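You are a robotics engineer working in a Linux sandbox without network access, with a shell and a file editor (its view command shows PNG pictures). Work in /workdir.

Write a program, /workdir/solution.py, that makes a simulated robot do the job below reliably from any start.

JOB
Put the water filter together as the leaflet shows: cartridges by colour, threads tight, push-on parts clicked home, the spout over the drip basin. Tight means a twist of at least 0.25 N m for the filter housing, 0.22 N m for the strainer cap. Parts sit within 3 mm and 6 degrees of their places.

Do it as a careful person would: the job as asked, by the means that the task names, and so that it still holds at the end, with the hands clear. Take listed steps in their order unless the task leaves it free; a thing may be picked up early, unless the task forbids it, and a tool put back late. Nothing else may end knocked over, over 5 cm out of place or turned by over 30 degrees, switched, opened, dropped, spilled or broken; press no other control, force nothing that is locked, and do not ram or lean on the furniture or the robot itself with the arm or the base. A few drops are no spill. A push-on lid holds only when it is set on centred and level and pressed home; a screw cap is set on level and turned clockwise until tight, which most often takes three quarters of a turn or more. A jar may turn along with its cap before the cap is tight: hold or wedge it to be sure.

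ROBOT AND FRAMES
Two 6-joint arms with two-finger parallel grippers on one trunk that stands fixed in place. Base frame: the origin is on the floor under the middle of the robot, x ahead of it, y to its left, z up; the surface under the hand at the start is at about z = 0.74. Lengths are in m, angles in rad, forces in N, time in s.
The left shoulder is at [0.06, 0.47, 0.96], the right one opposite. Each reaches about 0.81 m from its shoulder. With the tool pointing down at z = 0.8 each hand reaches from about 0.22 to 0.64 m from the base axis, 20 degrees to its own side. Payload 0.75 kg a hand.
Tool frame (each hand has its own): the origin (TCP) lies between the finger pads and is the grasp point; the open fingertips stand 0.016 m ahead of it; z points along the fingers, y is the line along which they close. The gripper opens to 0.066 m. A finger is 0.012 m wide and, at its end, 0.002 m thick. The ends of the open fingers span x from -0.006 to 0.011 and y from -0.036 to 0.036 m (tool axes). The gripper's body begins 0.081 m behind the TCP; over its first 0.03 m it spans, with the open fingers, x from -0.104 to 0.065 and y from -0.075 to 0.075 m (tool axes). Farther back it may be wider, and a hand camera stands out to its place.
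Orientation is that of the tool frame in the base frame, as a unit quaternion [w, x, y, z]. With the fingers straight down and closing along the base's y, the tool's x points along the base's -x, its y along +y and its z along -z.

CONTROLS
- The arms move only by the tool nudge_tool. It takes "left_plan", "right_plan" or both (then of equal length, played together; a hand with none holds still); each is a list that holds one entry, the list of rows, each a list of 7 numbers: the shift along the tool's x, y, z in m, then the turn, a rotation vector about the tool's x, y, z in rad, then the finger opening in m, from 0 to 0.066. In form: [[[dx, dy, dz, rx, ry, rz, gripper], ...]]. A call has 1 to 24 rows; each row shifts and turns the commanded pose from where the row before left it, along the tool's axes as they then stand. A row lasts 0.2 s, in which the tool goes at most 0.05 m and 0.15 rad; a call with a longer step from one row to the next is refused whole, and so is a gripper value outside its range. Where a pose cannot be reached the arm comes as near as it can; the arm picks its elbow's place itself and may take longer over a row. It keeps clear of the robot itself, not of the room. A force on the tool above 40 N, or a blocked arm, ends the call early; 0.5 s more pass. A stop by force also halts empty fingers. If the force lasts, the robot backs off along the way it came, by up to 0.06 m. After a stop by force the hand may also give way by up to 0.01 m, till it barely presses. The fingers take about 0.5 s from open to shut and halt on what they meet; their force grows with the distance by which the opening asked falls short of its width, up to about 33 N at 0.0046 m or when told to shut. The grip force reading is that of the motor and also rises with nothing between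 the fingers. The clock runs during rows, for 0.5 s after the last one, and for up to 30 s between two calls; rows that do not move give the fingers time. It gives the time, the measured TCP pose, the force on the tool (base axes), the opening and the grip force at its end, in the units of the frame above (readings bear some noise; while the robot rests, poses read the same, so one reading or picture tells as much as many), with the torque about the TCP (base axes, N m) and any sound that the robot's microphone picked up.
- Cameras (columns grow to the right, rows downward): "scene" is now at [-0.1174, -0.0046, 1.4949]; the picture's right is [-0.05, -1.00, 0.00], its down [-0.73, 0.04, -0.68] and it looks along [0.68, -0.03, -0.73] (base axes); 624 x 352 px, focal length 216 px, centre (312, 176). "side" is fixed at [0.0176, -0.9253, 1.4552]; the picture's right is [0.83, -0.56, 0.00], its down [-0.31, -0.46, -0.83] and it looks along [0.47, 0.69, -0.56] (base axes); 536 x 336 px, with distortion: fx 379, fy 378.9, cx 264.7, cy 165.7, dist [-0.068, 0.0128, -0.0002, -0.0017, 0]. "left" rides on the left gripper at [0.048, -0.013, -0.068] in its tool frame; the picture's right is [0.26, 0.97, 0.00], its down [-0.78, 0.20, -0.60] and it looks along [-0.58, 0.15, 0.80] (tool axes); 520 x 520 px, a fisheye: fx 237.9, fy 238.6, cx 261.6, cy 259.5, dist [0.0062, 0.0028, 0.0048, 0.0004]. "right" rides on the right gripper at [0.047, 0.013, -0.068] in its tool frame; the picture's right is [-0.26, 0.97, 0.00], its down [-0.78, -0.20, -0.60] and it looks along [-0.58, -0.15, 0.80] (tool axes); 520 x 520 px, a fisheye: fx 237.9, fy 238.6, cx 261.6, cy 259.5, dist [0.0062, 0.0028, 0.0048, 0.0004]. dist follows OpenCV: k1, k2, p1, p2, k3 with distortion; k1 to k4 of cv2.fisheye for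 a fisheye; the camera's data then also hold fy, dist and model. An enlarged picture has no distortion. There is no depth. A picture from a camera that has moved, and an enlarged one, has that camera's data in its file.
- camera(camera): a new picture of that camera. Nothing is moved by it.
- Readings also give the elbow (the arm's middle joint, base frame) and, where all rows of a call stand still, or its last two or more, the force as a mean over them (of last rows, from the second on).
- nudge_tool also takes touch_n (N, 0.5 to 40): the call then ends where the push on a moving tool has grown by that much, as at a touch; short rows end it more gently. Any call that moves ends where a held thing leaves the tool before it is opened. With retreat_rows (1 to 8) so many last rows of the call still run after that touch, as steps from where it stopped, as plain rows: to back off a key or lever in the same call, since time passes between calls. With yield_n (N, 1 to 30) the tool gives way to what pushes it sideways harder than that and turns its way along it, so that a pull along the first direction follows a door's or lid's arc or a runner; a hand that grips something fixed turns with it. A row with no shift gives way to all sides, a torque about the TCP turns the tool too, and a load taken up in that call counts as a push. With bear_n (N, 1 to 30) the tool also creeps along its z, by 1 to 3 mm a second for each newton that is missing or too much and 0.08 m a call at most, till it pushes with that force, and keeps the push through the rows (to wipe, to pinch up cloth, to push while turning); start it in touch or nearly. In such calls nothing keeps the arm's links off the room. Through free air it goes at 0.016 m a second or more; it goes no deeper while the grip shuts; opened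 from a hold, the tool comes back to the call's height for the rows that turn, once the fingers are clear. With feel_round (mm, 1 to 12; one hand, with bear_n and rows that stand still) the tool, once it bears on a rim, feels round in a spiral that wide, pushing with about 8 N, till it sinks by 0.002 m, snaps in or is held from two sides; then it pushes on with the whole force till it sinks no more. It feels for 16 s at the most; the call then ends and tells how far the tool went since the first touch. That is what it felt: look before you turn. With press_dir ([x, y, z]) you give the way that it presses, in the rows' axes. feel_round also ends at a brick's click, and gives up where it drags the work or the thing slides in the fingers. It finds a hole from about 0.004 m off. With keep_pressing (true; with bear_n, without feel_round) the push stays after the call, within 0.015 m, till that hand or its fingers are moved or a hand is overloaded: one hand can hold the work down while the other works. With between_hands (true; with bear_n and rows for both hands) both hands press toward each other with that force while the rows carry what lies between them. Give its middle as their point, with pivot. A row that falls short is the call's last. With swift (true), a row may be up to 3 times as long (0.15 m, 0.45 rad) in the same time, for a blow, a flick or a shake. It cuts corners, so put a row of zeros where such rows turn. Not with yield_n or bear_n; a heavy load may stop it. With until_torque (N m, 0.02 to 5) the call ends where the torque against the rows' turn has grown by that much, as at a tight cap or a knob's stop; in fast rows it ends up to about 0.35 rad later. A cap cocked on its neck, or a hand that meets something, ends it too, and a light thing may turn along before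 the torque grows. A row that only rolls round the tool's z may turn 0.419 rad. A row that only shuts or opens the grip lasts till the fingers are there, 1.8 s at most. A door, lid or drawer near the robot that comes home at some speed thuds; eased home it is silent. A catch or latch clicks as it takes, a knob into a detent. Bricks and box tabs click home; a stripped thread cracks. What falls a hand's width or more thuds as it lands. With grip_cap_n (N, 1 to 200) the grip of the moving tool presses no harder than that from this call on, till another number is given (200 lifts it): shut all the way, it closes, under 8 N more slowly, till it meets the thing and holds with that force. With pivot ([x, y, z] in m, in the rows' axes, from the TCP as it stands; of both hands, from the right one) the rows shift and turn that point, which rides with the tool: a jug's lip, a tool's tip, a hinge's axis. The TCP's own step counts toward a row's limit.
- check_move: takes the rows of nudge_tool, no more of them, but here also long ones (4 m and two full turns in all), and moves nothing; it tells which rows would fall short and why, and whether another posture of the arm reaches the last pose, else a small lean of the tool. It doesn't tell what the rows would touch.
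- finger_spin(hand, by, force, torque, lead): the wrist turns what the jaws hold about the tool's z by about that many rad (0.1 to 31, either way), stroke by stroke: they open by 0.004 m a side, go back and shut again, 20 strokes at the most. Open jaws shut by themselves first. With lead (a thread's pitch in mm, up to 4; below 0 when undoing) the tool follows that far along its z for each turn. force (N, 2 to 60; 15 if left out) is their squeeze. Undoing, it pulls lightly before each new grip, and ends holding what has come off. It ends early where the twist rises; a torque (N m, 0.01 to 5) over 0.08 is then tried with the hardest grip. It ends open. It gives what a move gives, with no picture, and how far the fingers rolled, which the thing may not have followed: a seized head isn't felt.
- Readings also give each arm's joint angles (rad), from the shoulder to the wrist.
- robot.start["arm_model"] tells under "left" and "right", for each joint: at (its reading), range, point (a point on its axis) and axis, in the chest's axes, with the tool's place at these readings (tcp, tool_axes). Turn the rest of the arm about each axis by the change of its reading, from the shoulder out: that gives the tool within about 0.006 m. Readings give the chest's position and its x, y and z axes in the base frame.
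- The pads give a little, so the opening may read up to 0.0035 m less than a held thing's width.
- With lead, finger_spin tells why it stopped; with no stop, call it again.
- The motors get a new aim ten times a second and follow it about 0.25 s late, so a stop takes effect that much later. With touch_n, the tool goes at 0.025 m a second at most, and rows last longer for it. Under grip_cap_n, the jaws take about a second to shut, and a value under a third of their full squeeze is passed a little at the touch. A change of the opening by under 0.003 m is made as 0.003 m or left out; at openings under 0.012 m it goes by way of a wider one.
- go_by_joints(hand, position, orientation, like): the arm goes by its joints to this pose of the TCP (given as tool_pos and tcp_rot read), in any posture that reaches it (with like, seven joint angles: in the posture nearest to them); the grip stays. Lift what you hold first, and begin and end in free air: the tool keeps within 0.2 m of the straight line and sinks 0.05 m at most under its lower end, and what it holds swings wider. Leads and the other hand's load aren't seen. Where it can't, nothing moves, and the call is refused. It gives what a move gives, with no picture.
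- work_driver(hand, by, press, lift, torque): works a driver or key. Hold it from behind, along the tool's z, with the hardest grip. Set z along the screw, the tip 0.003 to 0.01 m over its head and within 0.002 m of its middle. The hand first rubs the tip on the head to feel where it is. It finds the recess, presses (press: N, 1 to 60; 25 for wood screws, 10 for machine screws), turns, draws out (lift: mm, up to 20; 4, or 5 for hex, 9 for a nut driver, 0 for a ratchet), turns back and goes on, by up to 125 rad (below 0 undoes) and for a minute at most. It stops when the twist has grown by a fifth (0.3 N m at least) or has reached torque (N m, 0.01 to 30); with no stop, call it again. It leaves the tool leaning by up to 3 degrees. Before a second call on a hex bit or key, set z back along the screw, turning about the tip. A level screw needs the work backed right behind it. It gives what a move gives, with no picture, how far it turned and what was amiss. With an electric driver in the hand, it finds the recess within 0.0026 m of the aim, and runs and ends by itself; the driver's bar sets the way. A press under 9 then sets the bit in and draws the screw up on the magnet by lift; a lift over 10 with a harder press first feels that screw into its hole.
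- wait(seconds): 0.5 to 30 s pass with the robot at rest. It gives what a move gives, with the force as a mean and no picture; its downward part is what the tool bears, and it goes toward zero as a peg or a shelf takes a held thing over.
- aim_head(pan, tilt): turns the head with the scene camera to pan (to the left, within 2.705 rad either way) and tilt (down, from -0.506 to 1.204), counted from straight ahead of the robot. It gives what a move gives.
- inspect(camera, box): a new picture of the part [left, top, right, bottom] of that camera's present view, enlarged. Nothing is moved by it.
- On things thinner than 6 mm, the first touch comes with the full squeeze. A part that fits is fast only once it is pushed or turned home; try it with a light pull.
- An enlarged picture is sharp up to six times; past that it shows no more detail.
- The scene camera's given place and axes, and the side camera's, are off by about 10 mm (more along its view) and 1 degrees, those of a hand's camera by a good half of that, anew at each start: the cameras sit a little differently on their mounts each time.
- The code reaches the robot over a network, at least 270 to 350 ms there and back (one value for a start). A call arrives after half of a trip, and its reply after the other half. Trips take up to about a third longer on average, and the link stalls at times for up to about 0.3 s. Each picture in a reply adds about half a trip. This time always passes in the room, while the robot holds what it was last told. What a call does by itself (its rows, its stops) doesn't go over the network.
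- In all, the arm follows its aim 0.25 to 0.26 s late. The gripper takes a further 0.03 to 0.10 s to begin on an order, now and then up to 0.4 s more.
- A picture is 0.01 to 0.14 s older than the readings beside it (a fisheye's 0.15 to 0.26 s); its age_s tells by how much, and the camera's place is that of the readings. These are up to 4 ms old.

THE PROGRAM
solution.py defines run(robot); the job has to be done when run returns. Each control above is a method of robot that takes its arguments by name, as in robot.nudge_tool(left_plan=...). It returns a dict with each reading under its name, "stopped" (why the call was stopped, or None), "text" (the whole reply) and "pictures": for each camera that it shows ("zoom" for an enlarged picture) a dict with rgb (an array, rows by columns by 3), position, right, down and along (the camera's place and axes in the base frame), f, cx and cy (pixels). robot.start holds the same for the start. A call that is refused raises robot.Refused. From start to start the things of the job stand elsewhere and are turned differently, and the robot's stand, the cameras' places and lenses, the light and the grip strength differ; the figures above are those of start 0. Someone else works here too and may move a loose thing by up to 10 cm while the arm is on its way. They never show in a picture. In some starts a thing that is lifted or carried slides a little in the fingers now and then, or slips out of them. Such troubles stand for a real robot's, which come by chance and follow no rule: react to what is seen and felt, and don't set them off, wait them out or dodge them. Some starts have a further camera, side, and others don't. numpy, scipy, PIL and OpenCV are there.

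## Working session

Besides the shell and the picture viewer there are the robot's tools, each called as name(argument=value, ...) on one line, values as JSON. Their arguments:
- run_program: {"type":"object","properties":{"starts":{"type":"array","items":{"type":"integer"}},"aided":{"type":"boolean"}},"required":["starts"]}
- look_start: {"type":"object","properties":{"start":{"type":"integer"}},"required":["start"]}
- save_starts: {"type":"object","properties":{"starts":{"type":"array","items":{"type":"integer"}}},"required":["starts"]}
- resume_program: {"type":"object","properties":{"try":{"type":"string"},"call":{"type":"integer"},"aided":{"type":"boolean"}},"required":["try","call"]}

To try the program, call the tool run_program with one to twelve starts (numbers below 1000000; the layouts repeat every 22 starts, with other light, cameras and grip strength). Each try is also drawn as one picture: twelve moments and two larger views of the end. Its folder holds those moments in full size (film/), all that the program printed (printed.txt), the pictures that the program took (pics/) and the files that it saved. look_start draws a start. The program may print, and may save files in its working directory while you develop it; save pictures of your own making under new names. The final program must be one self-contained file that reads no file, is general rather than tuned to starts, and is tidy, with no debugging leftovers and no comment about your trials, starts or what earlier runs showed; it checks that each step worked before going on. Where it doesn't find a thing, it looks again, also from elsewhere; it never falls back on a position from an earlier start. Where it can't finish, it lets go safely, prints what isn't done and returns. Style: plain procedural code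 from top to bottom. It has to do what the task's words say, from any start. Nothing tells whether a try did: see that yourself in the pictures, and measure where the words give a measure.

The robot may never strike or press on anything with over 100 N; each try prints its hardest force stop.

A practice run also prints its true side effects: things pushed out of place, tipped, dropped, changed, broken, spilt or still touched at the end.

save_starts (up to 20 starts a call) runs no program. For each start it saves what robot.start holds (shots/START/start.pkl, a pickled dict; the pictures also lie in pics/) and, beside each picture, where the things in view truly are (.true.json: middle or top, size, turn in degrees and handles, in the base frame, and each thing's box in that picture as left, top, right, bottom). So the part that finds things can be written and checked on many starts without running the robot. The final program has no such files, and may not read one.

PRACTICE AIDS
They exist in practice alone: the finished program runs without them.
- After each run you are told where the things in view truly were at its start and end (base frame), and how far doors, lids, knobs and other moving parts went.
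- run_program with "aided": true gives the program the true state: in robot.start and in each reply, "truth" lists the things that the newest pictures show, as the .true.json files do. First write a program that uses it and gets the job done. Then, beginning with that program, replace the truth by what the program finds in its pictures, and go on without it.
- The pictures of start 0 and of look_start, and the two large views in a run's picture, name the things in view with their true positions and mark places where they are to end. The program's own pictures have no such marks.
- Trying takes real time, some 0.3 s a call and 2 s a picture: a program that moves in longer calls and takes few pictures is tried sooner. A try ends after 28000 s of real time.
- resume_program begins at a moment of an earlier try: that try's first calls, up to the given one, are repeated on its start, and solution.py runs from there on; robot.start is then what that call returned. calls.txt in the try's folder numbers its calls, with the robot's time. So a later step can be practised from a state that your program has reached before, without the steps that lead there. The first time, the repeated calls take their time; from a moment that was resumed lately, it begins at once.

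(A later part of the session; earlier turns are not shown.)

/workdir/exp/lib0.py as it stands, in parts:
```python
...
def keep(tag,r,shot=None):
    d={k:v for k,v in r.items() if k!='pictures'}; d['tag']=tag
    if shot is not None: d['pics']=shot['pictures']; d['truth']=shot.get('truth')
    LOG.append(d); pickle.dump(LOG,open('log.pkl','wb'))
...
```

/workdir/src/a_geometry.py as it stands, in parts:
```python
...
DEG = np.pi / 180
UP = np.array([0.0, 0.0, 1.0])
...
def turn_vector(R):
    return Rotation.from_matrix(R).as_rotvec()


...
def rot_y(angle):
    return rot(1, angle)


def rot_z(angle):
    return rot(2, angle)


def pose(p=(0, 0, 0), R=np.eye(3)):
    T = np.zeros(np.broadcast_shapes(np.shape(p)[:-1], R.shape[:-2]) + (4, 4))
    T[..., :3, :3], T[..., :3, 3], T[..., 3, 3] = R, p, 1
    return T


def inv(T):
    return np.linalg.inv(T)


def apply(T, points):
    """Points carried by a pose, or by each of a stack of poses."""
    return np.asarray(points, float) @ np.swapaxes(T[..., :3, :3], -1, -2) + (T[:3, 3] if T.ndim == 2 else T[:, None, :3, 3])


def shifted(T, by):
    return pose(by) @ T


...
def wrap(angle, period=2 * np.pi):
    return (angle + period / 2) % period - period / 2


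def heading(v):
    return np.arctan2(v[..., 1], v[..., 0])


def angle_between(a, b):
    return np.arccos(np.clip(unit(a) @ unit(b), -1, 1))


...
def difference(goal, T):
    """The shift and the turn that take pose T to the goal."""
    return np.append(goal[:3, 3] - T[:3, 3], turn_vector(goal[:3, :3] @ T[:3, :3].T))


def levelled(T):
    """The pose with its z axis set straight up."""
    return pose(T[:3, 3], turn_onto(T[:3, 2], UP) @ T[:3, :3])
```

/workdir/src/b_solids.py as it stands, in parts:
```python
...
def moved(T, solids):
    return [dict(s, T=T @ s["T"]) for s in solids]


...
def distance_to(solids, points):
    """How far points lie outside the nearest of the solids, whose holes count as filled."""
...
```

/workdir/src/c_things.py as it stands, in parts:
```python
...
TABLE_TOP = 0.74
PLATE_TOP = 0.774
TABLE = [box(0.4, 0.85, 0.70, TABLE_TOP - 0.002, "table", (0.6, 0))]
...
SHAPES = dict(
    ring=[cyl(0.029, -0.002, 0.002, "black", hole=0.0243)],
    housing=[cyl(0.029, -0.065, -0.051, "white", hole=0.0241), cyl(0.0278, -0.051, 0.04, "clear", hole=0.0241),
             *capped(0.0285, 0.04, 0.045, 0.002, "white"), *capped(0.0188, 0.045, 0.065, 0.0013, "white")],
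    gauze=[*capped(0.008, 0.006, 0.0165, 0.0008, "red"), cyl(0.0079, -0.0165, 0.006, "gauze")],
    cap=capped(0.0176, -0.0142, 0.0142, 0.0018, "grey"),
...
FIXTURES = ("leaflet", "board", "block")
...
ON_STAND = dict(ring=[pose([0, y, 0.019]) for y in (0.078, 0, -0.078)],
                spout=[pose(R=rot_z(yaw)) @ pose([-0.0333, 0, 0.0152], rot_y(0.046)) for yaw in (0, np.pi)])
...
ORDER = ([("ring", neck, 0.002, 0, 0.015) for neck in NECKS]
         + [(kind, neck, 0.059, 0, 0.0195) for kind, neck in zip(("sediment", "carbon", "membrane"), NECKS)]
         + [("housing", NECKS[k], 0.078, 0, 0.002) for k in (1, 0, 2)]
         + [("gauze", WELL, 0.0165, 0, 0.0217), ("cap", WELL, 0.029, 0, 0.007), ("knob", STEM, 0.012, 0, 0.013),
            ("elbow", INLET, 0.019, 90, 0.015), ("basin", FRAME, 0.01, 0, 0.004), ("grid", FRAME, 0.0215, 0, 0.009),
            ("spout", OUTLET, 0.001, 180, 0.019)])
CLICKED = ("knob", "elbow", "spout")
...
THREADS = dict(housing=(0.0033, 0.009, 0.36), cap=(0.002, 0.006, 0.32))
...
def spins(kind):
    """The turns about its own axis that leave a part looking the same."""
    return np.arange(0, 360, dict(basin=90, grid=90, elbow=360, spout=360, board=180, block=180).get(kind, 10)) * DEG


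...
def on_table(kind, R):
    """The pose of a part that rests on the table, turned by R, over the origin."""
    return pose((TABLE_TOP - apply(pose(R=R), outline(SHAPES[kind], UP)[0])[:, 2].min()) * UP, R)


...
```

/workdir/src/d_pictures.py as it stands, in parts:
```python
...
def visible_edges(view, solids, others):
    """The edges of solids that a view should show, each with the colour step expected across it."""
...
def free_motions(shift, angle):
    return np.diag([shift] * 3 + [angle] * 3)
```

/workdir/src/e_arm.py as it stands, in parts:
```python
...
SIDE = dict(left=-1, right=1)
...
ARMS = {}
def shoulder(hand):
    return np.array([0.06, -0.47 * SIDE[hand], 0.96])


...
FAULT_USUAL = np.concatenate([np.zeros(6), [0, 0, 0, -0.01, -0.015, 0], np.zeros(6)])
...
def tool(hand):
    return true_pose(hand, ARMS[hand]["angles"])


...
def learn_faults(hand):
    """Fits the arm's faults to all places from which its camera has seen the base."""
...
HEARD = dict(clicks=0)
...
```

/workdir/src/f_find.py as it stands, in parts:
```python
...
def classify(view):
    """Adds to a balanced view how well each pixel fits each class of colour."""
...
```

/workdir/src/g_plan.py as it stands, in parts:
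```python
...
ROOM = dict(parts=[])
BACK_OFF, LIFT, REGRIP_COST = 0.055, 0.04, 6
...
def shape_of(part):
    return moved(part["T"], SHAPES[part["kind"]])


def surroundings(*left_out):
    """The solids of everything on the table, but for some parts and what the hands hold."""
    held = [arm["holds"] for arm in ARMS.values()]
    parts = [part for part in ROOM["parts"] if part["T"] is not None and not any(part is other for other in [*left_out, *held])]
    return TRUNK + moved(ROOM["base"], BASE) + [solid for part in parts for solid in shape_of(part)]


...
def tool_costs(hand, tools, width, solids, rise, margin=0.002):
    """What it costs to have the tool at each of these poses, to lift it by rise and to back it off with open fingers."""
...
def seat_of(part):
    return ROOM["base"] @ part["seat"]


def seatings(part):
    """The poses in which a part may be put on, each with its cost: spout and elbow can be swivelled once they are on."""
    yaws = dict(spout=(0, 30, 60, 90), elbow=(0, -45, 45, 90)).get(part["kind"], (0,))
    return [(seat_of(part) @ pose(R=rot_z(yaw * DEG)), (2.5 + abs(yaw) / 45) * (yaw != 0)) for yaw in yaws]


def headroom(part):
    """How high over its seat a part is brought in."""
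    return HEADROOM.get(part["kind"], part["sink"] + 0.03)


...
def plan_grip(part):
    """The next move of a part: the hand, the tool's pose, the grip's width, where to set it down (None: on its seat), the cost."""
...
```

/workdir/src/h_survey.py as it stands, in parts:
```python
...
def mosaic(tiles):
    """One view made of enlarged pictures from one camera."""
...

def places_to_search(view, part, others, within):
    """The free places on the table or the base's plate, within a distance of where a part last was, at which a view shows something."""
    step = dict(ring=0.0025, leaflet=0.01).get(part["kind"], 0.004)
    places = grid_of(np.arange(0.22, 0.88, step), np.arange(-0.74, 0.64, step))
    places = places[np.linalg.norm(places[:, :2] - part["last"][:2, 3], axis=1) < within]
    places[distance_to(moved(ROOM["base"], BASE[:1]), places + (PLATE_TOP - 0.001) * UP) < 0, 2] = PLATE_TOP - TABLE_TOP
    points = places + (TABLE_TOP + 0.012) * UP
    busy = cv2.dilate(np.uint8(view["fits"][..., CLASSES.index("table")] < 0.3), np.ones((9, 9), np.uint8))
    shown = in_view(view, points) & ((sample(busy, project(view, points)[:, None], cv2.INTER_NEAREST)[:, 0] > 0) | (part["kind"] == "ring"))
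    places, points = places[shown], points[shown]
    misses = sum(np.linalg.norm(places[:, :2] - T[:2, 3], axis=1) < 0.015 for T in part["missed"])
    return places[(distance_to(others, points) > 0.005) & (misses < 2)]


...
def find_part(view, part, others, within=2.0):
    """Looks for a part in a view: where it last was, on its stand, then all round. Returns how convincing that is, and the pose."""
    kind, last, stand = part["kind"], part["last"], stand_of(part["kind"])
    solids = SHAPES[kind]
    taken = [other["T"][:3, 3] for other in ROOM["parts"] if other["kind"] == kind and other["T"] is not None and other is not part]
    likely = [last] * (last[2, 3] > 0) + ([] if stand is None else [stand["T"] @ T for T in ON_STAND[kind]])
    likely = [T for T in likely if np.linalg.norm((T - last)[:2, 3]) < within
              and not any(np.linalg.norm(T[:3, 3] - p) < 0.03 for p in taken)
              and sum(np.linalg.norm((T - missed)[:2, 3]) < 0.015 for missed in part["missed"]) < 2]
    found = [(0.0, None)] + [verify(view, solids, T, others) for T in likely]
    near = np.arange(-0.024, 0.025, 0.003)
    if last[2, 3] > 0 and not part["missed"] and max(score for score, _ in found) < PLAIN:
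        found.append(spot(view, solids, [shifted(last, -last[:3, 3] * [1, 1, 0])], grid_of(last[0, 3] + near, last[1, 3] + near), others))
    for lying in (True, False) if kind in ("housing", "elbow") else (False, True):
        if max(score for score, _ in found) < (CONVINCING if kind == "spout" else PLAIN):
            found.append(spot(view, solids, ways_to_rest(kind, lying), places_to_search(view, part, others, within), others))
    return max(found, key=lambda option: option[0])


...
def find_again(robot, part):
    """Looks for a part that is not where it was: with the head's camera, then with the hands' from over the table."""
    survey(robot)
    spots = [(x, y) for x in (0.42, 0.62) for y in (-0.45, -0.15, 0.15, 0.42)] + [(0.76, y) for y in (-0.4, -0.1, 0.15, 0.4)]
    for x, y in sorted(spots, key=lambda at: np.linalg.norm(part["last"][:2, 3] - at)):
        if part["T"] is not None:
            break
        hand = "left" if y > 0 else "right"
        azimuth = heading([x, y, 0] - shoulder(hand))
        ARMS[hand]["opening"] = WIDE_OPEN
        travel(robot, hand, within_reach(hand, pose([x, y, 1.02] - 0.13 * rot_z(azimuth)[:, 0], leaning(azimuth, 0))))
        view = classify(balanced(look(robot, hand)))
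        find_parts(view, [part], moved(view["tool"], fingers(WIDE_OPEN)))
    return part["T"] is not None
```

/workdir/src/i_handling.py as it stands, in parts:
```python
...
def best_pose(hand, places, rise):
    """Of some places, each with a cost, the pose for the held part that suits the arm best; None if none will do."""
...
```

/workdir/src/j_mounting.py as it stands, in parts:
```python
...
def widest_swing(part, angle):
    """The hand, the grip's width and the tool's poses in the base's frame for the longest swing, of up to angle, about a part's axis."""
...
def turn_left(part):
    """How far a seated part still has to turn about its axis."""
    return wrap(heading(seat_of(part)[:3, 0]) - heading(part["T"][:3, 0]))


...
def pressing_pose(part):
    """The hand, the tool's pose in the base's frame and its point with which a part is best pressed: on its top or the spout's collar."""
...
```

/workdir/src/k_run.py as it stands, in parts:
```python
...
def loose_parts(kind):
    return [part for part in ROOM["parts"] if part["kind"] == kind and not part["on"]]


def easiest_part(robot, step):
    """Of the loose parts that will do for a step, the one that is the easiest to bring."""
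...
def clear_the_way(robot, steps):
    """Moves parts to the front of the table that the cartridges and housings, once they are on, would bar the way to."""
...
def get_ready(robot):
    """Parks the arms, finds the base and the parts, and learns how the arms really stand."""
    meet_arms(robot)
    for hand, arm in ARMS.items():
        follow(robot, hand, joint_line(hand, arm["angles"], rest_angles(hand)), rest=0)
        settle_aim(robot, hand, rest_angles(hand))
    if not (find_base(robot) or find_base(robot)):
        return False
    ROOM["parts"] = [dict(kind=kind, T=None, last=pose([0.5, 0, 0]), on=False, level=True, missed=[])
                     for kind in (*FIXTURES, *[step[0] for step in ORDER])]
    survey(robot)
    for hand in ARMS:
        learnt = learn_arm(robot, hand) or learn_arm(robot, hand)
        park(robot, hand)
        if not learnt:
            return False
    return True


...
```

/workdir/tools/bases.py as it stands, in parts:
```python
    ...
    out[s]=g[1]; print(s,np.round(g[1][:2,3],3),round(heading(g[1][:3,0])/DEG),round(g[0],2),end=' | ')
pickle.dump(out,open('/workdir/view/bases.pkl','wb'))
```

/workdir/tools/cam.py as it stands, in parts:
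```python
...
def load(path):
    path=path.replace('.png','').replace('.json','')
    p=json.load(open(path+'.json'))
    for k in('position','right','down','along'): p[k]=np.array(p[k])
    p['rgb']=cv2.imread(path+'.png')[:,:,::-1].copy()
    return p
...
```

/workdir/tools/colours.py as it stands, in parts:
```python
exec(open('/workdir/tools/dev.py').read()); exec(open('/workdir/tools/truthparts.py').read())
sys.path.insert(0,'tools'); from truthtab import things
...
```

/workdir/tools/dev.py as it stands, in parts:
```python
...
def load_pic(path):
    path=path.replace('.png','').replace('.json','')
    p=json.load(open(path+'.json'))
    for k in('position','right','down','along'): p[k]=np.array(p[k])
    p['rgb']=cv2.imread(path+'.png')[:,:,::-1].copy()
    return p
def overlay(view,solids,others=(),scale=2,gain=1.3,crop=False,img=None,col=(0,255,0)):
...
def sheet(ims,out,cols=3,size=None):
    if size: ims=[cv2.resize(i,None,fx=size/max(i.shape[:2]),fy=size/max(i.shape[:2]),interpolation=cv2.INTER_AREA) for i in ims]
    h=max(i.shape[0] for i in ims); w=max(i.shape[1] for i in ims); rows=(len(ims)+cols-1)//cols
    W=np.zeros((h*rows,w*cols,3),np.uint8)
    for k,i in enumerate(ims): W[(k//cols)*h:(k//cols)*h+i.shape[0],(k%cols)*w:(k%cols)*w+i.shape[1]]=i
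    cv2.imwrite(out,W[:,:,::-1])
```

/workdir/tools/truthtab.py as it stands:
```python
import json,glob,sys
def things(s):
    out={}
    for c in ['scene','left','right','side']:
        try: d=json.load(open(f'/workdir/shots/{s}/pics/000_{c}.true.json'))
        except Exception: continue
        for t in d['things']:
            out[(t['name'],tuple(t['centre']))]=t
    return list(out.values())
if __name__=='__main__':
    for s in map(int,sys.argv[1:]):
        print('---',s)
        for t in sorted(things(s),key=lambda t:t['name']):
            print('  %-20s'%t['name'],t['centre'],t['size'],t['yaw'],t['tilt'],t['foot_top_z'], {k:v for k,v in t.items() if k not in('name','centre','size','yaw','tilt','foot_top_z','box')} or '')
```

```bash
cd /workdir; rm -f runs/01[2-6]_start*/fits.pkl; 
cat > tools/truthparts.py <<'EOF'
NAMES={'seal ring':'ring','sediment cartridge':'sediment','carbon cartridge':'carbon','membrane cartridge':'membrane','gauze strainer':'gauze','drip basin':'basin','drip grid':'grid','filter housing':'housing','strainer cap':'cap','inlet elbow':'elbow','tap knob':'knob','swan-neck spout':'spout'}
def new_part(kind,T): return dict(kind=kind,T=T,last=T,on=False,level=True,missed=[])
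def truth_parts(things,shift=np.zeros(3)):
    out=[]
    for t in things:
        if t['name'] not in NAMES: continue
        k=NAMES[t['name']]; y=t['yaw']*DEG; R=rot_z(y)@rot_y(t['tilt']*DEG); p=np.array(t['centre'],float)
        if k=='elbow' and t['tilt']>45: R=rot_z(y-np.pi/2)@rot_y(t['tilt']*DEG)@rot_z(-np.pi/2)
        if k=='elbow': p=p-R@[0.0048,0,0]
        if k=='spout': R=rot_z(y-np.pi/2)@rot_y(t['tilt']*DEG); p=p-R@[0.0395,0,0.081]
        out.append(new_part(k,pose(p+shift,R)))
    return out
def truth_room(things,shift=np.zeros(3)):
    parts=ROOM['parts']=truth_parts(things,shift)
    rings=sorted([p['T'][:3,3] for p in parts if p['kind']=='ring'],key=lambda p:p[1])
    T=[p['T'] for p in parts if p['kind']=='spout'][0]
    parts+=[new_part('board',pose([*rings[1][:2],TABLE_TOP],rot_z(heading(rings[2]-rings[0])-np.pi/2))),
            new_part('block',pose([*T[:2,3],TABLE_TOP],levelled(T)[:3,:3])@pose([0.0333,0,0])),
            new_part('leaflet',on_table('leaflet',np.eye(3))@pose([0.72,ROOM['base'][1,3]-0.05,0]))]
EOF
cat > exp/devlog.py <<'EOF'
# ---- development only: logging
import pickle, time, os, traceback
np.set_printoptions(precision=4, suppress=True, linewidth=220)
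CALLS, DEV = [], {}
LOG = open('log.txt', 'w', buffering=1)
FITLOG = open('fitlog.txt', 'w', buffering=1)
FITFILE = open('fits.pkl', 'wb')
def say(*a): print(*a, file=LOG)
class Logged:
    def __init__(self, robot):
        self.robot, self.start, self.Refused, self.n, self.clock = robot, robot.start, robot.Refused, 0, 0
        self.truth = robot.start.get('truth')
    def __getattr__(self, name):
        f = getattr(self.robot, name)
        def call(**kw):
            try: r = f(**kw)
            except self.Refused as e:
                say('   [%d]' % self.n, name, 'REFUSED', str(e)[:200]); raise
            self.n += 1
            if r.get('truth') is not None: self.truth = r['truth']
            if 'clock' in r: self.clock = r['clock']
            for c, p in (r.get('pictures') or {}).items(): p['tag'] = '%03d_%s' % (self.n, c)
            CALLS.append(dict(n=self.n, name=name, kw=kw, reply={k: v for k, v in r.items() if k != 'pictures'}, aim={h: ARMS[h].get('aim') for h in ARMS}, way={h: ARMS[h]['way'].copy() for h in ARMS}))
            stop = str(r.get('stopped') or '')
            if (stop and 'torque grew' not in stop) or r.get('heard') or 'out of reach' in r.get('text', ''):
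                say('   [%d]' % self.n, name, 'stopped=%s' % stop[:90] if stop else '', 'heard=%s' % r.get('heard') if r.get('heard') else '', 'OUT OF REACH' if 'out of reach' in r.get('text', '') else '')
            return r
        return call
def dump(name='calls.pkl', what=None):
    pickle.dump(CALLS if what is None else what, open(name, 'wb'))
_make_view = make_view
def make_view(picture): return dict(_make_view(picture), tag=picture.get('tag'))
_fit = fit
def fit(views, solids, others, centre, freedom, reach=12, rounds=3):
    r = _fit(views, solids, others, centre, freedom, reach, rounds)
    DEV['lastfit'] = r
    if 'tool' in views[0] and DEV.get('fits'):
        k = DEV['k'] = DEV.get('k', -1) + 1
        import sys
        pickle.dump(dict(n=DEV['robot'].n, views=[{a: b for a, b in v.items() if a not in ('image', 'fits', 'usable')} for v in views], solids=solids, others=others, centre=centre, freedom=freedom, reach=reach, result=r), FITFILE); FITFILE.flush()
        print('fit %d call %d %s/%s: %d solids share %.2f n %.0f' % (k, DEV['robot'].n, sys._getframe(2).f_code.co_name, sys._getframe(1).f_code.co_name, len(solids), r[1], r[2]), 'move', mm(apply(r[0], centre) - centre), np.round(turn_vector(r[0][:3, :3]) / DEG, 1), file=FITLOG)
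    return r
def mm(v): return np.round(np.asarray(v) * 1e3, 1)
def checkpoint(robot):
    lens = ROOM['scene_lens']; ROOM['scene_lens'] = {k: v for k, v in lens.items() if k not in ('fits', 'image')}
    dump('ck_%d.pkl' % robot.n, (ARMS, ROOM, robot.n, HEARD)); ROOM['scene_lens'] = lens; dump()
def restore(robot, path):
    arms, room, robot.n, heard = pickle.load(open(path, 'rb')); ARMS.update(arms); ROOM.update(room); HEARD.update(heard)
NAMES={'seal ring':'ring','sediment cartridge':'sediment','carbon cartridge':'carbon','membrane cartridge':'membrane','gauze strainer':'gauze','drip basin':'basin','drip grid':'grid','filter housing':'housing','strainer cap':'cap','inlet elbow':'elbow','tap knob':'knob','swan-neck spout':'spout'}
EOF
cat > exp/trace.py <<'EOF'
# ---- development only: tracing of the steps
def tru(kind, T):
    robot = DEV['robot']
    if not robot.truth or T is None: return ''
    c = [t for t in robot.truth if NAMES.get(t['name']) == kind]
    if not c: return 'true?'
    t = min(c, key=lambda t: np.linalg.norm(np.array(t['centre']) - T[:3, 3]))
    return 'true %d %d %d t%d y%d' % (*np.round(np.array(t['centre']) * 1e3), t['tilt'], t['yaw'])
def fm(v, k=1e3, f='%.1f'): return '(' + ' '.join(f % x for x in np.ravel(v) * k) + ')'
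def at_(T): return 'None' if T is None else fm(T[:3, 3], f='%.0f') + ('' if T[2, 2] > 0.995 else 't%d' % (np.arccos(T[2, 2]) / DEG))
def traced(name, before=None):
    def deco(after):
        f = globals()[name]
        def g(*a, **kw):
            b = before(*a, **kw) if before else None
            t0 = time.process_time(); r = f(*a, **kw); DEV['dt'] = time.process_time() - t0; DEV['b'] = b
            try: line = after(r, *a, **kw)
            except Exception: line = traceback.format_exc()
            if line is not None: say('[%d %ds] %s %s' % (DEV['robot'].n, DEV['robot'].clock, name, line))
            return r
        globals()[name] = g
    return deco
def ori(hand, T): return '%d/%d' % (np.arccos(-T[2, 2]) / DEG, wrap(heading(T[:3, 2]) - heading(T[:3, 3] - shoulder(hand))) / DEG)
@traced('find_base')
def _(r, robot): return '%s %s %.1f' % (r, at_(ROOM.get('base')), heading(ROOM['base'][:3, 0]) / DEG if r else 0)
@traced('learn_arm')
def _(r, robot, h):
    arm = ARMS[h]; DEV['fits'] = h == 'right'
    return '%s %s n%d rms %s off %s stand %s' % (h, r, len(arm['sightings']), fm(learn_faults(h).std(0), 1) if r else '', fm(arm['faults'][:6], 1 / DEG), fm(arm['faults'][12:15]))
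@traced('survey', lambda robot: [p['T'] for p in ROOM['parts']])
def _(r, robot): return '%.0fs ' % DEV['dt'] + ' '.join('%s%s' % (p['kind'], at_(p['T'])) for p, T in zip(ROOM['parts'], DEV['b']) if p['T'] is None or (T is not None and p['T'] is not T) or (T is None and DEV.get('fits')))
@traced('find_again')
def _(r, robot, part): return '%s %s' % (part['kind'], at_(part['T']))
@traced('plan_grip')
def _(r, part): return part['kind'] + ' ' + at_(part['T']) + (' NONE' if r is None else ' %s w%d %s via %s c%.1f' % (r[0], r[2] * 1e3, ori(r[0], r[1]), None if r[3] is None else at_(r[3]), r[4])) + (' %.0fs' % DEV['dt'] if DEV['dt'] > 5 else '')
@traced('plan_rescue')
def _(r, part, coming): return None if r is None else '%s %s %s to %s %.0fs' % (part['kind'], at_(part['T']), r[0], at_(r[3]), DEV['dt'])
@traced('locate', lambda robot, hand, part: part['T'])
def _(r, robot, hand, part): return None if r and np.linalg.norm((part['T'] - DEV['b'])[:3, 3]) < 0.008 else '%s %s -> %s' % (r, at_(DEV['b']), at_(part['T']))
@traced('take')
def _(r, robot, hand, part, at, width): return '%s gap %.1f %s' % (r, ARMS[hand]['gap'] * 1e3, tru(part['kind'], at)) if not r or abs(ARMS[hand]['gap'] - width + 0.002) > 0.003 else None
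@traced('still_held', lambda hand: ARMS[hand]['holds'])
def _(r, hand): return 'LOST' if DEV['b'] is not None and not r else None
@traced('slide')
def _(r, robot, hand, *goals, **kw): return None if r else 'HELD BACK %s' % fm((tool(hand) - goals[-1])[:3, 3])
@traced('see_grip', lambda hand, views: ARMS[hand]['grip'])
def _(r, hand, views):
    d = difference(ARMS[hand]['grip'], DEV['b'])
    if not r or np.linalg.norm(d[:3]) > 0.0025 or np.linalg.norm(d[3:]) > 3 * DEG: return '%s%s%s' % ('' if r else 'UNSEEN', fm(d[:3]), fm(d[3:], 1 / DEG))
@traced('see_base', lambda hand, views: ROOM['base'])
def _(r, hand, views):
    if r is None: return 'NONE'
    d = difference(r, DEV['b'])
    if np.linalg.norm(d[:3]) > 0.005 or abs(d[5]) > 1.5 * DEG: return '%s %s' % (fm(d[:3]), fm(d[3:], 1 / DEG))
@traced('line_up', lambda robot, *a: robot.n)
def _(r, robot, hand, seat, seen, height):
    DEV['lined'] = '%s c%d' % (ori(hand, tool(hand)), robot.n - DEV['b'])
    return 'NONE' if r is None else None
_still_to_go = still_to_go
def still_to_go(hand, T):
    r = _still_to_go(hand, T); DEV.setdefault('togo', []).append(r); return r
@traced('lower', lambda robot, hand, T: (DEV.update(togo=[]), ARMS[hand]['holds'])[1])
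def _(r, robot, hand, T):
    part, g = DEV['b'], np.array(DEV['togo']); rim = g[np.argmin(abs(g[:, 2] - part['sink'] - 0.0005))]
    return '%s %.1f of %.0f from %s rim %s end %s %s' % (DEV['lined'], r * 1e3, part['sink'] * 1e3, fm(g[0]), fm(rim[:2]), fm(g[-1, :2]), tru(part['kind'], T))
@traced('seated')
def _(r, robot, hand, part, *a): return '%s %s %s' % (r, None if part['T'] is None else fm((part['T'] - seat_of(part))[:3, 3]) + ' tilt %.1f turn %.1f' % (np.arccos(min(part['T'][2, 2], 1)) / DEG, turn_left(part) / DEG), tru(part['kind'], seat_of(part)))
@traced('widest_swing')
def _(r, part, angle): return 'NONE' if r is None else '%s w%d n%d %s..%s' % (r[0], r[1] * 1e3, len(r[2]) - 1, ori(r[0], ROOM['base'] @ r[2][0]), ori(r[0], ROOM['base'] @ r[2][-1]))
@traced('pressing_pose')
def _(r, part): return 'NONE' if r is None else r[0] + ' ' + ori(r[0], ROOM['base'] @ r[1])
@traced('push')
def _(r, robot, hand, point, force):
    c = CALLS[-2]['reply']; return '%d F %s moved %s' % (force, fm(c[hand + '_ft_force'], 1, '%.0f'), fm(np.array(c[hand + '_tool_pos']) - CALLS[-3]['reply'].get(hand + '_tool_pos', 0)))
@traced('stroke')
def _(r, robot, hand, axis, steps, twist_wanted):
    c = [c for c in CALLS[-3:] if 'until_torque' in c['kw']][-1]['reply']
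    DEV.setdefault('strokes', []).append('%d%s:%d' % (r[0] / DEG, '!' * r[1], 100 * c[hand + '_torque'][2]))
@traced('screwed_down')
def _(r, robot, hand, part): return '%.1f after %s base %s %.1f %s' % (r * 1e3, ' '.join(DEV.pop('strokes', [])), fm((ROOM['base'] - ROOM['home'])[:2, 3]), heading((inv(ROOM['home']) @ ROOM['base'])[:3, 0]) / DEG, tru(part['kind'], seat_of(part)))
@traced('screw_tight')
def _(r, robot, part): return None if r else 'FAILED ' + ' '.join(DEV.pop('strokes', []))
@traced('press_home')
def _(r, robot, part, clicks): return '%s %s' % (r, tru(part['kind'], seat_of(part)))
@traced('put_down', lambda robot, hand, place=None: ARMS[hand]['holds'])
def _(r, robot, hand, place=None): return at_(DEV['b']['T'])
@traced('mount_part')
def _(r, robot, part): checkpoint(robot); return '%s %s =====' % (part['kind'], r)
@traced('get_ready')
def _(r, robot): checkpoint(robot); return '%s =====' % r
_run = run
def run(robot):
    robot = DEV['robot'] = Logged(robot)
    try: _run(robot)
    except Exception: say(traceback.format_exc()); print('CRASH', traceback.format_exc()[-600:])
    finally: say('end [%d] %ds cpu %d' % (robot.n, robot.clock, time.process_time())); dump()
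EOF
cat > tools/showfit.py <<'EOF'
exec(open('/workdir/tools/dev.py').read())
# showfit.py size cols run_start:k[:viewindex][c] ...   (c = crop)
ims=[]
for a in sys.argv[3:]:
    crop=a.endswith('c'); a=a.rstrip('c').split(':')
    F=load_fit(a[0],int(a[1])); v=F['views'][int(a[2]) if len(a)>2 else -1]
    S=int(sys.argv[1]); sol=moved(F['result'][0],F['solids']); sc=S/520
    if crop:
        e=visible_edges(v,sol,F['others'])['pixels']
        if len(e): sc=min(4,S/(np.ptp(e,axis=0).max()+30))
    im=overlay(v,sol,F['others'],scale=sc,crop=crop)[::-1,::-1].copy()
    cv2.putText(im,'%s:%s %.2f'%(a[0],a[1],F['result'][1]),(3,14),0,0.45,(255,255,0),1,cv2.LINE_AA); ims.append(im)
sheet(ims,'/workdir/view/a.png',int(sys.argv[2]))
EOF
cat >> tools/dev.py <<'EOF'
def folder(r): return '/workdir/runs/'+r.replace('_','_start')
_FC={}
def load_fits(r):
    if r not in _FC:
        _FC.clear(); _FC[r]=[]; f=open(folder(r)+'/fits.pkl','rb')
        while True:
            try: _FC[r].append(pickle.load(f))
            except Exception: break
    return _FC[r]
def load_fit(r,k):
    F=dict(load_fits(r)[k]); F['views']=[dict(make_view(load_pic(folder(r)+'/pics/'+v['tag'])),**v) for v in F['views']]; return F
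def load_ck(r,n):
    arms,room,_,heard=pickle.load(open(folder(r)+'/ck_%d.pkl'%n,'rb')); ARMS.update(arms); ROOM.update(room); HEARD.update(heard)
EOF
cat > tools/plantest.py <<'EOF'
exec(open('/workdir/tools/dev.py').read()); exec(open('/workdir/tools/truthparts.py').read())
sys.path.insert(0,'tools'); from truthtab import things
import time
for h in SIDE: ARMS[h]=dict(faults=FAULT_USUAL,holds=None)
bases=pickle.load(open('/workdir/view/bases.pkl','rb'))
d=lambda hand,T:'%d/%d'%(np.arccos(-T[2,2])/DEG,wrap(heading(T[:3,2])-heading(T[:3,3]-shoulder(hand)))/DEG)+('' if T[2,0]<0.01 else '^')
def survey(robot): pass
def take(robot,hand,part,at,width):
    print('   rescue',part['kind'],np.round(part['T'][:2,3],2),hand,d(hand,at),end=''); ARMS[hand]['part']=part; return True
def put_down(robot,hand,place):
    print(' to',np.round(place[:3,3],2)); ARMS[hand]['part']['T']=place
for s in map(int,sys.argv[2:]):
    ROOM['base']=pose([*bases[s][:2,3],PLATE_TOP],bases[s][:3,:3]); truth_room(things(s)); print('--- layout',s,np.round(ROOM['base'][:2,3],2),len(ROOM['parts']),flush=True)
    for i,job in enumerate(ORDER):
        if not loose_parts(job[0]): print('missing',job[0]); continue
        t0=time.time()
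        if i in (3,6): clear_the_way(None,ORDER[i:])
        part=easiest_part(None,job); line=job[0].ljust(9)+'%.2f,%.2f'%tuple(part['T'][:2,3]); worst=0
        for k in range(4):
            plan=plan_grip(part)
            if plan is None: line+=' NO PLAN'; worst=99; break
            hand,T,w,place,_=plan; c1=tool_costs(hand,T[None],w,surroundings(part),LIFT)[0]
            ARMS[hand].update(holds=part,grip=inv(T)@part['T'],width=w); rise=headroom(part) if place is None else LIFT
            goal=best_pose(hand,seatings(part) if place is None else [(place,0)],rise); T2=goal@inv(ARMS[hand]['grip']); c2=tool_costs(hand,T2[None],w,surroundings(),rise)[0]; ARMS[hand]['holds']=None
            line+=' | %s w%d %s (%.1f) > %s (%.1f)'%(hand[0],w*1e3,d(hand,T),c1,d(hand,T2),c2)+('' if place is None else ' @%.2f,%.2f'%tuple(place[:2,3])); worst=max(worst,c1,c2)
            part['T']=goal
            if place is None: break
        if worst==99: part['T']=seat_of(part)
        while len(spins(job[0]))==1 and abs(turn_left(part))>0.04:
            p=widest_swing(part,turn_left(part)); line+=' swivel %d:'%(turn_left(part)/DEG)+('NONE' if p is None else '%d %s'%(len(p[2])-1,d(p[0],ROOM['base']@p[2][0])))
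            if p is None: worst=99; break
            part['T']=ROOM['base']@p[2][-1]@inv(ROOM['base']@p[2][0])@part['T']
        part['T']=seat_of(part); part['on']=True
        if job[0] in THREADS:
            p=widest_swing(part,-144*DEG); line+=' swing '+('NONE' if p is None else '%s %d %s'%(p[0][0],8*(len(p[2])-1),d(p[0],ROOM['base']@p[2][0]))); worst=max(worst,99*(p is None or len(p[2])<6))
        if job[0] in CLICKED:
            p=pressing_pose(part); line+=' press '+('NONE' if p is None else p[0][0]+' '+d(p[0],ROOM['base']@p[1])); worst=max(worst,99*(p is None))
        if worst>float(sys.argv[1]): print(line,' %.0fs'%(time.time()-t0),flush=True)
EOF
cat > tools/findtest.py <<'EOF'
exec(open('/workdir/tools/dev.py').read()); exec(open('/workdir/tools/truthparts.py').read())
sys.path.insert(0,'tools'); from truthtab import things
import time
_fit=fit; _cm=colour_match; _ver=verify; INFO={}
def fit(*a):
    r=_fit(*a); INFO['fit']=r[1:3]; return r
def colour_match(*a):
    r=INFO['cm']=_cm(*a); return r
def verify(*a):
    r=_ver(*a); INFO[r[0]]='%.2f(s%.2f n%d m%.2f t%.2f)'%(r[0],*INFO['fit'],*INFO['cm']); return r
_fp=find_part
def find_part(view,part,others):
    r=_fp(view,part,others); part.setdefault('scores',[]).append(round(float(r[0]),2)); part['info']=INFO.get(r[0]); return r
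for a in sys.argv[1:]:
    s=int(a.split('_')[1]); K=pickle.load(open('runs/%s/keep.pkl'%a.replace('_','_start'),'rb')); t0=time.time()
    up=(PLATE_TOP-K['base'][2,3])*UP
    tiles=[dict(t,T=shifted(t['T'],up),image=np.float32(t['image'])) for t in K['tiles']]
    view=classify(mosaic(tiles) if len(tiles)>1 else tiles[0]); ROOM.update(base=shifted(K['base'],up),parts=[]); print('==',a,s%22,end='')
    view_table=lambda robot:view
    ROOM['parts']=[dict(kind=kind,T=None,last=pose([0.5,0,0]),on=False,level=True,missed=[]) for kind in (*FIXTURES,*[j[0] for j in ORDER])]; b=ROOM['base']; survey(None)
    print('  %.0fs'%(time.time()-t0),'base moved',(ROOM['base']-b)[:2,3]); tr=truth_parts(things(s%22)); rows=[]; line=''
    for p in ROOM['parts']:
        if p['kind'] in FIXTURES: line+=' %s %s;'%(p['kind'],p['scores']); continue
        if p['T'] is None: rows.append((p,None)); continue
        X=min([q['T'] for q in tr if q['kind']==p['kind']],key=lambda X:np.linalg.norm((X-p['T'])[:3,3])); rows.append((p,X))
    off=np.median([(p['T']-X)[:3,3] for p,X in rows if X is not None],0)
    for p,X in rows:
        if X is None: line+=' %s%s MISSING;'%(p['kind'],p['info']); continue
        e=np.linalg.norm((p['T']-X)[:3,3]-off); an=angle_between(p['T'][:3,2],X[:3,2])/DEG
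        if e>0.018 or an>10 or p['scores'][-1]<0.7: line+=' %s%s %dmm %ddeg%s;'%(p['kind'],p['info'],e*1e3,an,np.round(p['T'][:3,3],2) if e>0.03 else '')
    print(line,flush=True)
    im=overlay(view,[x for p in ROOM['parts'] if p['T'] is not None for x in shape_of(p)],TABLE,scale=1)
    cv2.imwrite('view/find_%d.png'%s,cv2.resize(im,None,fx=min(1,1600/im.shape[1]),fy=min(1,1600/im.shape[1]),interpolation=cv2.INTER_AREA)[:,:,::-1])
EOF
export OMP_NUM_THREADS=1 OPENBLAS_NUM_THREADS=1
(timeout 550 python3 tools/findtest.py 010_44 010_45 010_46 010_47 010_48 010_50 > view/f1.txt 2>&1 &) ; timeout 560 python3 tools/plantest.py 8 0 1 2 3 8 9 2>&1 | cut -c1-250; sleep 5; cat view/f1.txt | cut -c1-400
```

```text
--- layout 0 [ 0.56 -0.02] 19
housing  0.80,0.44 NO PLAN swing r 64 14/32  5s
knob     0.69,-0.14 NO PLAN press r 14/2  4s
--- layout 1 [ 0.57 -0.02] 19
elbow    0.68,0.18 NO PLAN press l 7/-2  7s
--- layout 2 [ 0.55 -0.08] 19
elbow    0.72,0.18 NO PLAN press l 14/3  7s
--- layout 3 [0.57 0.04] 19
--- layout 8 [0.55 0.02] 19
--- layout 9 [0.54 0.01] 19
== 010_44 0Traceback (most recent call last):
  File "/workdir/tools/findtest.py", line 20, in <module>
    ROOM['parts']=[dict(kind=kind,T=None,last=pose([0.5,0,0]),on=False,level=True,missed=[]) for kind in (*FIXTURES,*[j[0] for j in ORDER])]; b=ROOM['base']; survey(None)
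                                                                                                                                                              ~~~~~~^^^^^^
  File "built", line 1417, in survey
  File "built", line 1383, in find_parts
  File "/workdir/tools/findtest.py", line 13, in find_part
    r=_fp(view,part,others); part.setdefault('scores',[]).append(round(float(r[0]),2)); part['info']=INFO.get(r[0]); return r
  File "built", line 1364, in find_part
TypeError: can't multiply sequence by non-int of type 'numpy.bool'
```

```bash
cd /workdir; python3 - <<'EOF'
import re
p='src/h_survey.py'; s=open(p).read()
s=s.replace("""    likely = [last] * (last[2, 3] > 0) + ([] if stand is None else [stand["T"] @ T for T in ON_STAND[kind]])
    likely = [T for T in likely if np.linalg.norm((T - last)[:2, 3]) < within
              and not any(np.linalg.norm(T[:3, 3] - p) < 0.03 for p in taken)
              and sum(np.linalg.norm((T - missed)[:2, 3]) < 0.015 for missed in part["missed"]) < 2]
""","""    likely = ([] if last is None else [last]) + ([] if stand is None else [stand["T"] @ T for T in ON_STAND[kind]])
    likely = [T for T in likely if worth_a_look(part, T[:3, 3], within) and not any(np.linalg.norm(T[:3, 3] - p) < 0.03 for p in taken)]
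""")
s=s.replace("""    if last[2, 3] > 0 and not part["missed"] and""","""    if last is not None and not part["missed"] and""")
s=s.replace("""def places_to_search(view, part, others, within):
    \"\"\"The free places on the table or the base's plate, within a distance of where a part last was, at which a view shows something.\"\"\"
""","""def worth_a_look(part, places, within):
    \"\"\"Which places lie within a distance of where a part last was, and have not twice turned out to be empty.\"\"\"
    last = pose() if part["last"] is None else part["last"]
    distances = [np.linalg.norm(places[..., :2] - T[:2, 3], axis=-1) for T in (last, *part["missed"])]
    return (distances[0] < within) & (sum(distance < 0.015 for distance in distances[1:]) < 2)


def places_to_search(view, part, others, within):
    \"\"\"The free places on the table or the base's plate at which a view shows something that may be the part.\"\"\"
""")
s=s.replace("""    places = places[np.linalg.norm(places[:, :2] - part["last"][:2, 3], axis=1) < within]
""","""    places = places[worth_a_look(part, places, within)]
""")
s=s.replace("""    places, points = places[shown], points[shown]
    misses = sum(np.linalg.norm(places[:, :2] - T[:2, 3], axis=1) < 0.015 for T in part["missed"])
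    return places[(distance_to(others, points) > 0.005) & (misses < 2)]
""","""    return places[shown][distance_to(others, points[shown]) > 0.005]
""")
s=s.replace("""    for x, y in sorted(spots, key=lambda at: np.linalg.norm(part["last"][:2, 3] - at)):""","""    last = ROOM["base"] if part["last"] is None else part["last"]
    for x, y in sorted(spots, key=lambda at: np.linalg.norm(last[:2, 3] - at)):""")
open(p,'w').write(s)
for p in ('src/k_run.py','tools/findtest.py'):
    s=open(p).read(); s=s.replace("last=pose([0.5, 0, 0])","last=None").replace("last=pose([0.5,0,0])","last=None"); open(p,'w').write(s)
EOF
export OMP_NUM_THREADS=1 OPENBLAS_NUM_THREADS=1
(timeout 570 python3 tools/findtest.py 010_44 010_45 010_46 010_47 010_48 010_50 > view/f1.txt 2>&1 &) ; timeout 570 python3 tools/plantest.py 8 4 5 6 7 10 11 12 13 14 15 16 17 18 19 20 21 2>&1 | cut -c1-250; sleep 5; cat view/f1.txt | cut -c1-400
```

```text
--- layout 4 [0.54 0.03] 19
--- layout 5 [0.56 0.09] 19
elbow    0.75,0.53 NO PLAN press l 7/-11  6s
--- layout 6 [0.55 0.04] 19
--- layout 7 [0.55 0.05] 19
--- layout 10 [ 0.55 -0.06] 19
basin    0.72,-0.56 NO PLAN  1s
--- layout 11 [0.57 0.04] 19
--- layout 12 [0.57 0.02] 19
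--- layout 13 [ 0.53 -0.02] 19
   rescue membrane [0.68 0.04] left 67/-12 to [ 0.27 -0.03  0.78]
housing  0.68,0.43 | l w38 14/-37 (0.1) > 75/33^ (10.6) swing r 96 14/45  11s
== 010_44 0  47s base moved [0. 0.]
 leaflet [1.21]; board [0.42, 0.43]; block [1.0]; ring0.98(s0.85 n78 m0.84 t0.71) 18mm 0deg; spout0.49(s0.52 n124 m0.66 t0.44) 6mm 0deg;
== 010_45 1  57s base moved [0. 0.]
 leaflet [1.21]; board [0.28, 0.41]; block [1.11]; ring1.07(s0.86 n76 m0.89 t0.78) 25mm 0deg; ring1.07(s0.84 n70 m0.89 t0.78) 28mm 0deg; ring1.08(s0.84 n72 m0.89 t0.79) 27mm 0deg; spout0.53(s0.60 n125 m0.64 t0.42) 9mm 0deg;
== 010_46 2  65s base moved [0. 0.]
 leaflet [1.2]; board [0.27, 0.3]; block [1.02]; ring1.03(s0.86 n66 m0.87 t0.74) 33mm 0deg[ 0.55 -0.52  0.74]; ring1.00(s0.86 n75 m0.86 t0.72) 28mm 0deg; ring1.04(s0.85 n70 m0.87 t0.76) 30mm 0deg[ 0.54 -0.44  0.74]; elbow0.98(s0.75 n20 m0.89 t0.33) 13mm 96deg;
== 010_47 3  48s base moved [0. 0.]
 leaflet [1.21]; board [0.16, 0.42]; block [0.98]; ring1.06(s0.85 n80 m0.88 t0.77) 24mm 0deg; ring1.04(s0.85 n76 m0.87 t0.76) 26mm 0deg; ring1.04(s0.86 n71 m0.87 t0.76) 27mm 0deg; spout0.55(s0.55 n123 m0.68 t0.43) 8mm 0deg;
== 010_48 4  95s base moved [0. 0.]
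 leaflet [1.21]; board [0.61]; block [0.47]; ring1.00(s0.85 n64 m0.85 t0.73) 24mm 0deg; ring0.14(s0.86 n6 m0.84 t0.08) MISSING; ring0.14(s0.86 n6 m0.84 t0.08) MISSING; housing1.21(s0.85 n161 m0.95 t0.93) 2mm 89deg; housing1.17(s0.80 n164 m0.95 t0.92) 2mm 88deg; spout0.37(s0.25 n55 m0.80 t0.92) MISSING;
== 010_50 6  47s base moved [0. 0.]
 leaflet [1.21]; board [0.39, 0.4]; block [1.02]; ring0.97(s0.87 n70 m0.84 t0.69) 27mm 0deg; ring0.94(s0.88 n74 m0.83 t0.67) 26mm 0deg; ring0.94(s0.88 n77 m0.83 t0.67) 24mm 0deg;
```

```bash
cd /workdir; cat > /tmp/t1.py <<'EOF'
exec(open('/workdir/tools/dev.py').read()); exec(open('/workdir/tools/truthparts.py').read())
sys.path.insert(0,'tools'); from truthtab import things
ims=[]
for s in (44,45,46,47,48,50):
    K=pickle.load(open('runs/010_start%d/keep.pkl'%s,'rb')); up=(PLATE_TOP-K['base'][2,3])*UP
    tiles=[dict(t,T=shifted(t['T'],up),image=np.float32(t['image'])) for t in K['tiles']]
    view=classify(mosaic(tiles) if len(tiles)>1 else tiles[0]); ROOM.update(base=shifted(K['base'],up)); truth_room(things(s%22))
    T0=[p for p in ROOM['parts'] if p['kind']=='board'][0]['T']
    part=dict(kind='board',T=None,last=None,missed=[]); ROOM['parts']=[]
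    others=TABLE+surroundings()
    sc,T=find_part(view,part,others)
    m,share,count,_=fit([view],moved(T,SHAPES['board']),others,T[:3,3],free_motions(.001,.001),6)
    print(s,round(sc,2),(T-T0)[:3,3],share,count,colour_match(view,moved(T,SHAPES['board']),others))
    ims.append(overlay(view,moved(T,SHAPES['board']),TABLE,scale=2,crop=True))
sheet(ims,'view/a.png',3,500)
EOF
python3 /tmp/t1.py
```

```text
44 0.42 [-0.0291 -0.002  -0.0018] 0.4551718761123124 239.6459054671484 (np.float64(0.7842356096882159), np.float64(0.2668279431162217))
45 0.28 [ 0.2883 -0.0411 -0.0007] 0.28348984257467225 183.73939700007202 (np.float64(0.7891467845410297), np.float64(0.3229547519789012))
46 0.27 [0.2784 0.0082 0.0007] 0.2504657636309009 186.17100510802683 (np.float64(0.7961192934994817), np.float64(0.31326189270683125))
47 0.17 [0.2805 0.034  0.0012] 0.18957326910617062 193.2228906416215 (np.float64(0.7692060045002471), np.float64(0.26385899847952005))
48 0.42 [ 0.0017 -0.0143 -0.0007] 0.4596081421812021 226.56133458576645 (np.float64(0.7859187662463158), np.float64(0.26481081072574747))
50 0.39 [-0.02    0.0129 -0.0019] 0.46511760470538854 221.40330029006577 (np.float64(0.7799950675545839), np.float64(0.2480548138056763))
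```

View /workdir/view/a.png

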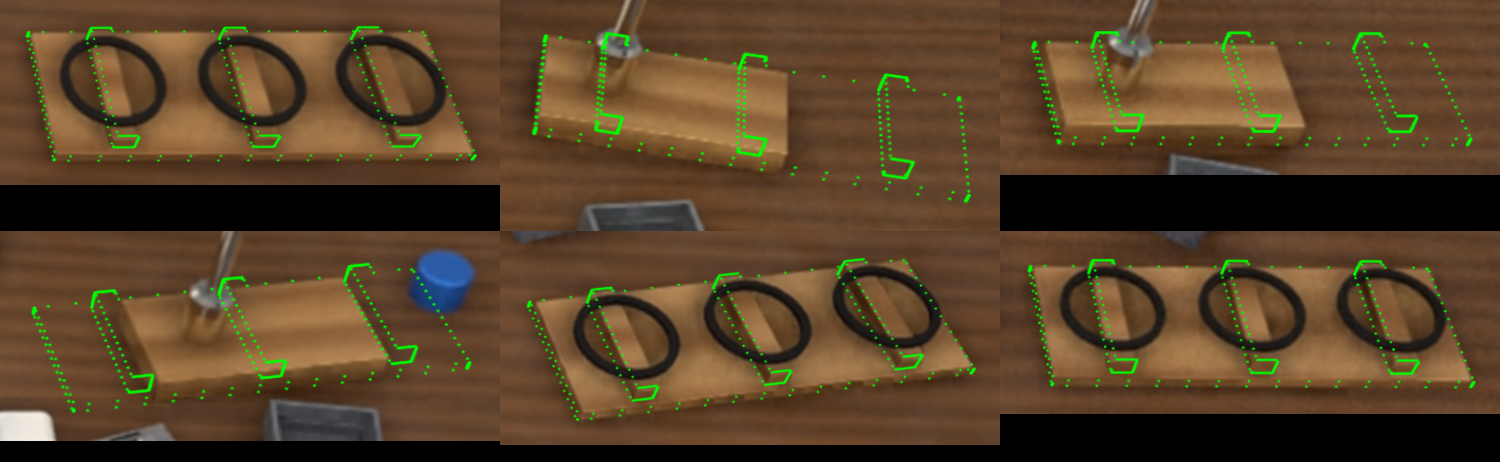

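```bash
cd /workdir; python3 tools/truthtab.py 0 | cut -c1-200; grep -v "^ *$" runs/016_start3/printed.txt | head -20 | cut -c1-300
```

```text
--- 0
  carbon cartridge     [0.547, 0.435, 0.784] [0.036, 0.036, 0.088] -25.0 0 [0.74, 0.828] 
  drip basin           [0.522, -0.328, 0.75] [0.058, 0.058, 0.02] 51.0 0 [0.74, 0.76] 
  drip grid            [0.55, -0.577, 0.75] [0.05, 0.05, 0.021] -49.0 0 [0.74, 0.761] 
  filter housing       [0.668, 0.228, 0.769] [0.058, 0.058, 0.13] 2.0 90 [0.739, 0.798] 
  filter housing       [0.801, 0.436, 0.769] [0.058, 0.058, 0.13] 69.0 90 [0.739, 0.798] 
  filter housing       [0.375, 0.097, 0.769] [0.058, 0.058, 0.13] -141.0 90 [0.739, 0.798] 
  gauze strainer       [0.359, -0.028, 0.756] [0.016, 0.016, 0.033] 110.0 0 [0.74, 0.773] 
  inlet elbow          [0.557, 0.224, 0.75] [0.032, 0.022, 0.036] -24.0 96 [0.736, 0.765] 
  membrane cartridge   [0.427, 0.216, 0.784] [0.036, 0.036, 0.088] 93.0 0 [0.74, 0.828] 
  seal ring            [0.36, -0.266, 0.759] [0.058, 0.058, 0.004] -89.0 0 [0.757, 0.761] 
  seal ring            [0.362, -0.344, 0.759] [0.058, 0.058, 0.004] -89.0 0 [0.757, 0.761] 
  seal ring            [0.363, -0.422, 0.759] [0.058, 0.058, 0.004] -89.0 0 [0.757, 0.761] 
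  sediment cartridge   [0.466, 0.286, 0.784] [0.036, 0.036, 0.088] -164.0 0 [0.74, 0.828] 
  strainer cap         [0.384, 0.298, 0.754] [0.035, 0.035, 0.028] 160.0 0 [0.74, 0.768] 
  swan-neck spout      [0.672, -0.402, 0.835] [0.025, 0.104, 0.162] -2.0 3 [0.752, 0.919] 
  tap knob             [0.69, -0.135, 0.751] [0.032, 0.032, 0.022] 136.0 0 [0.74, 0.762] 
```

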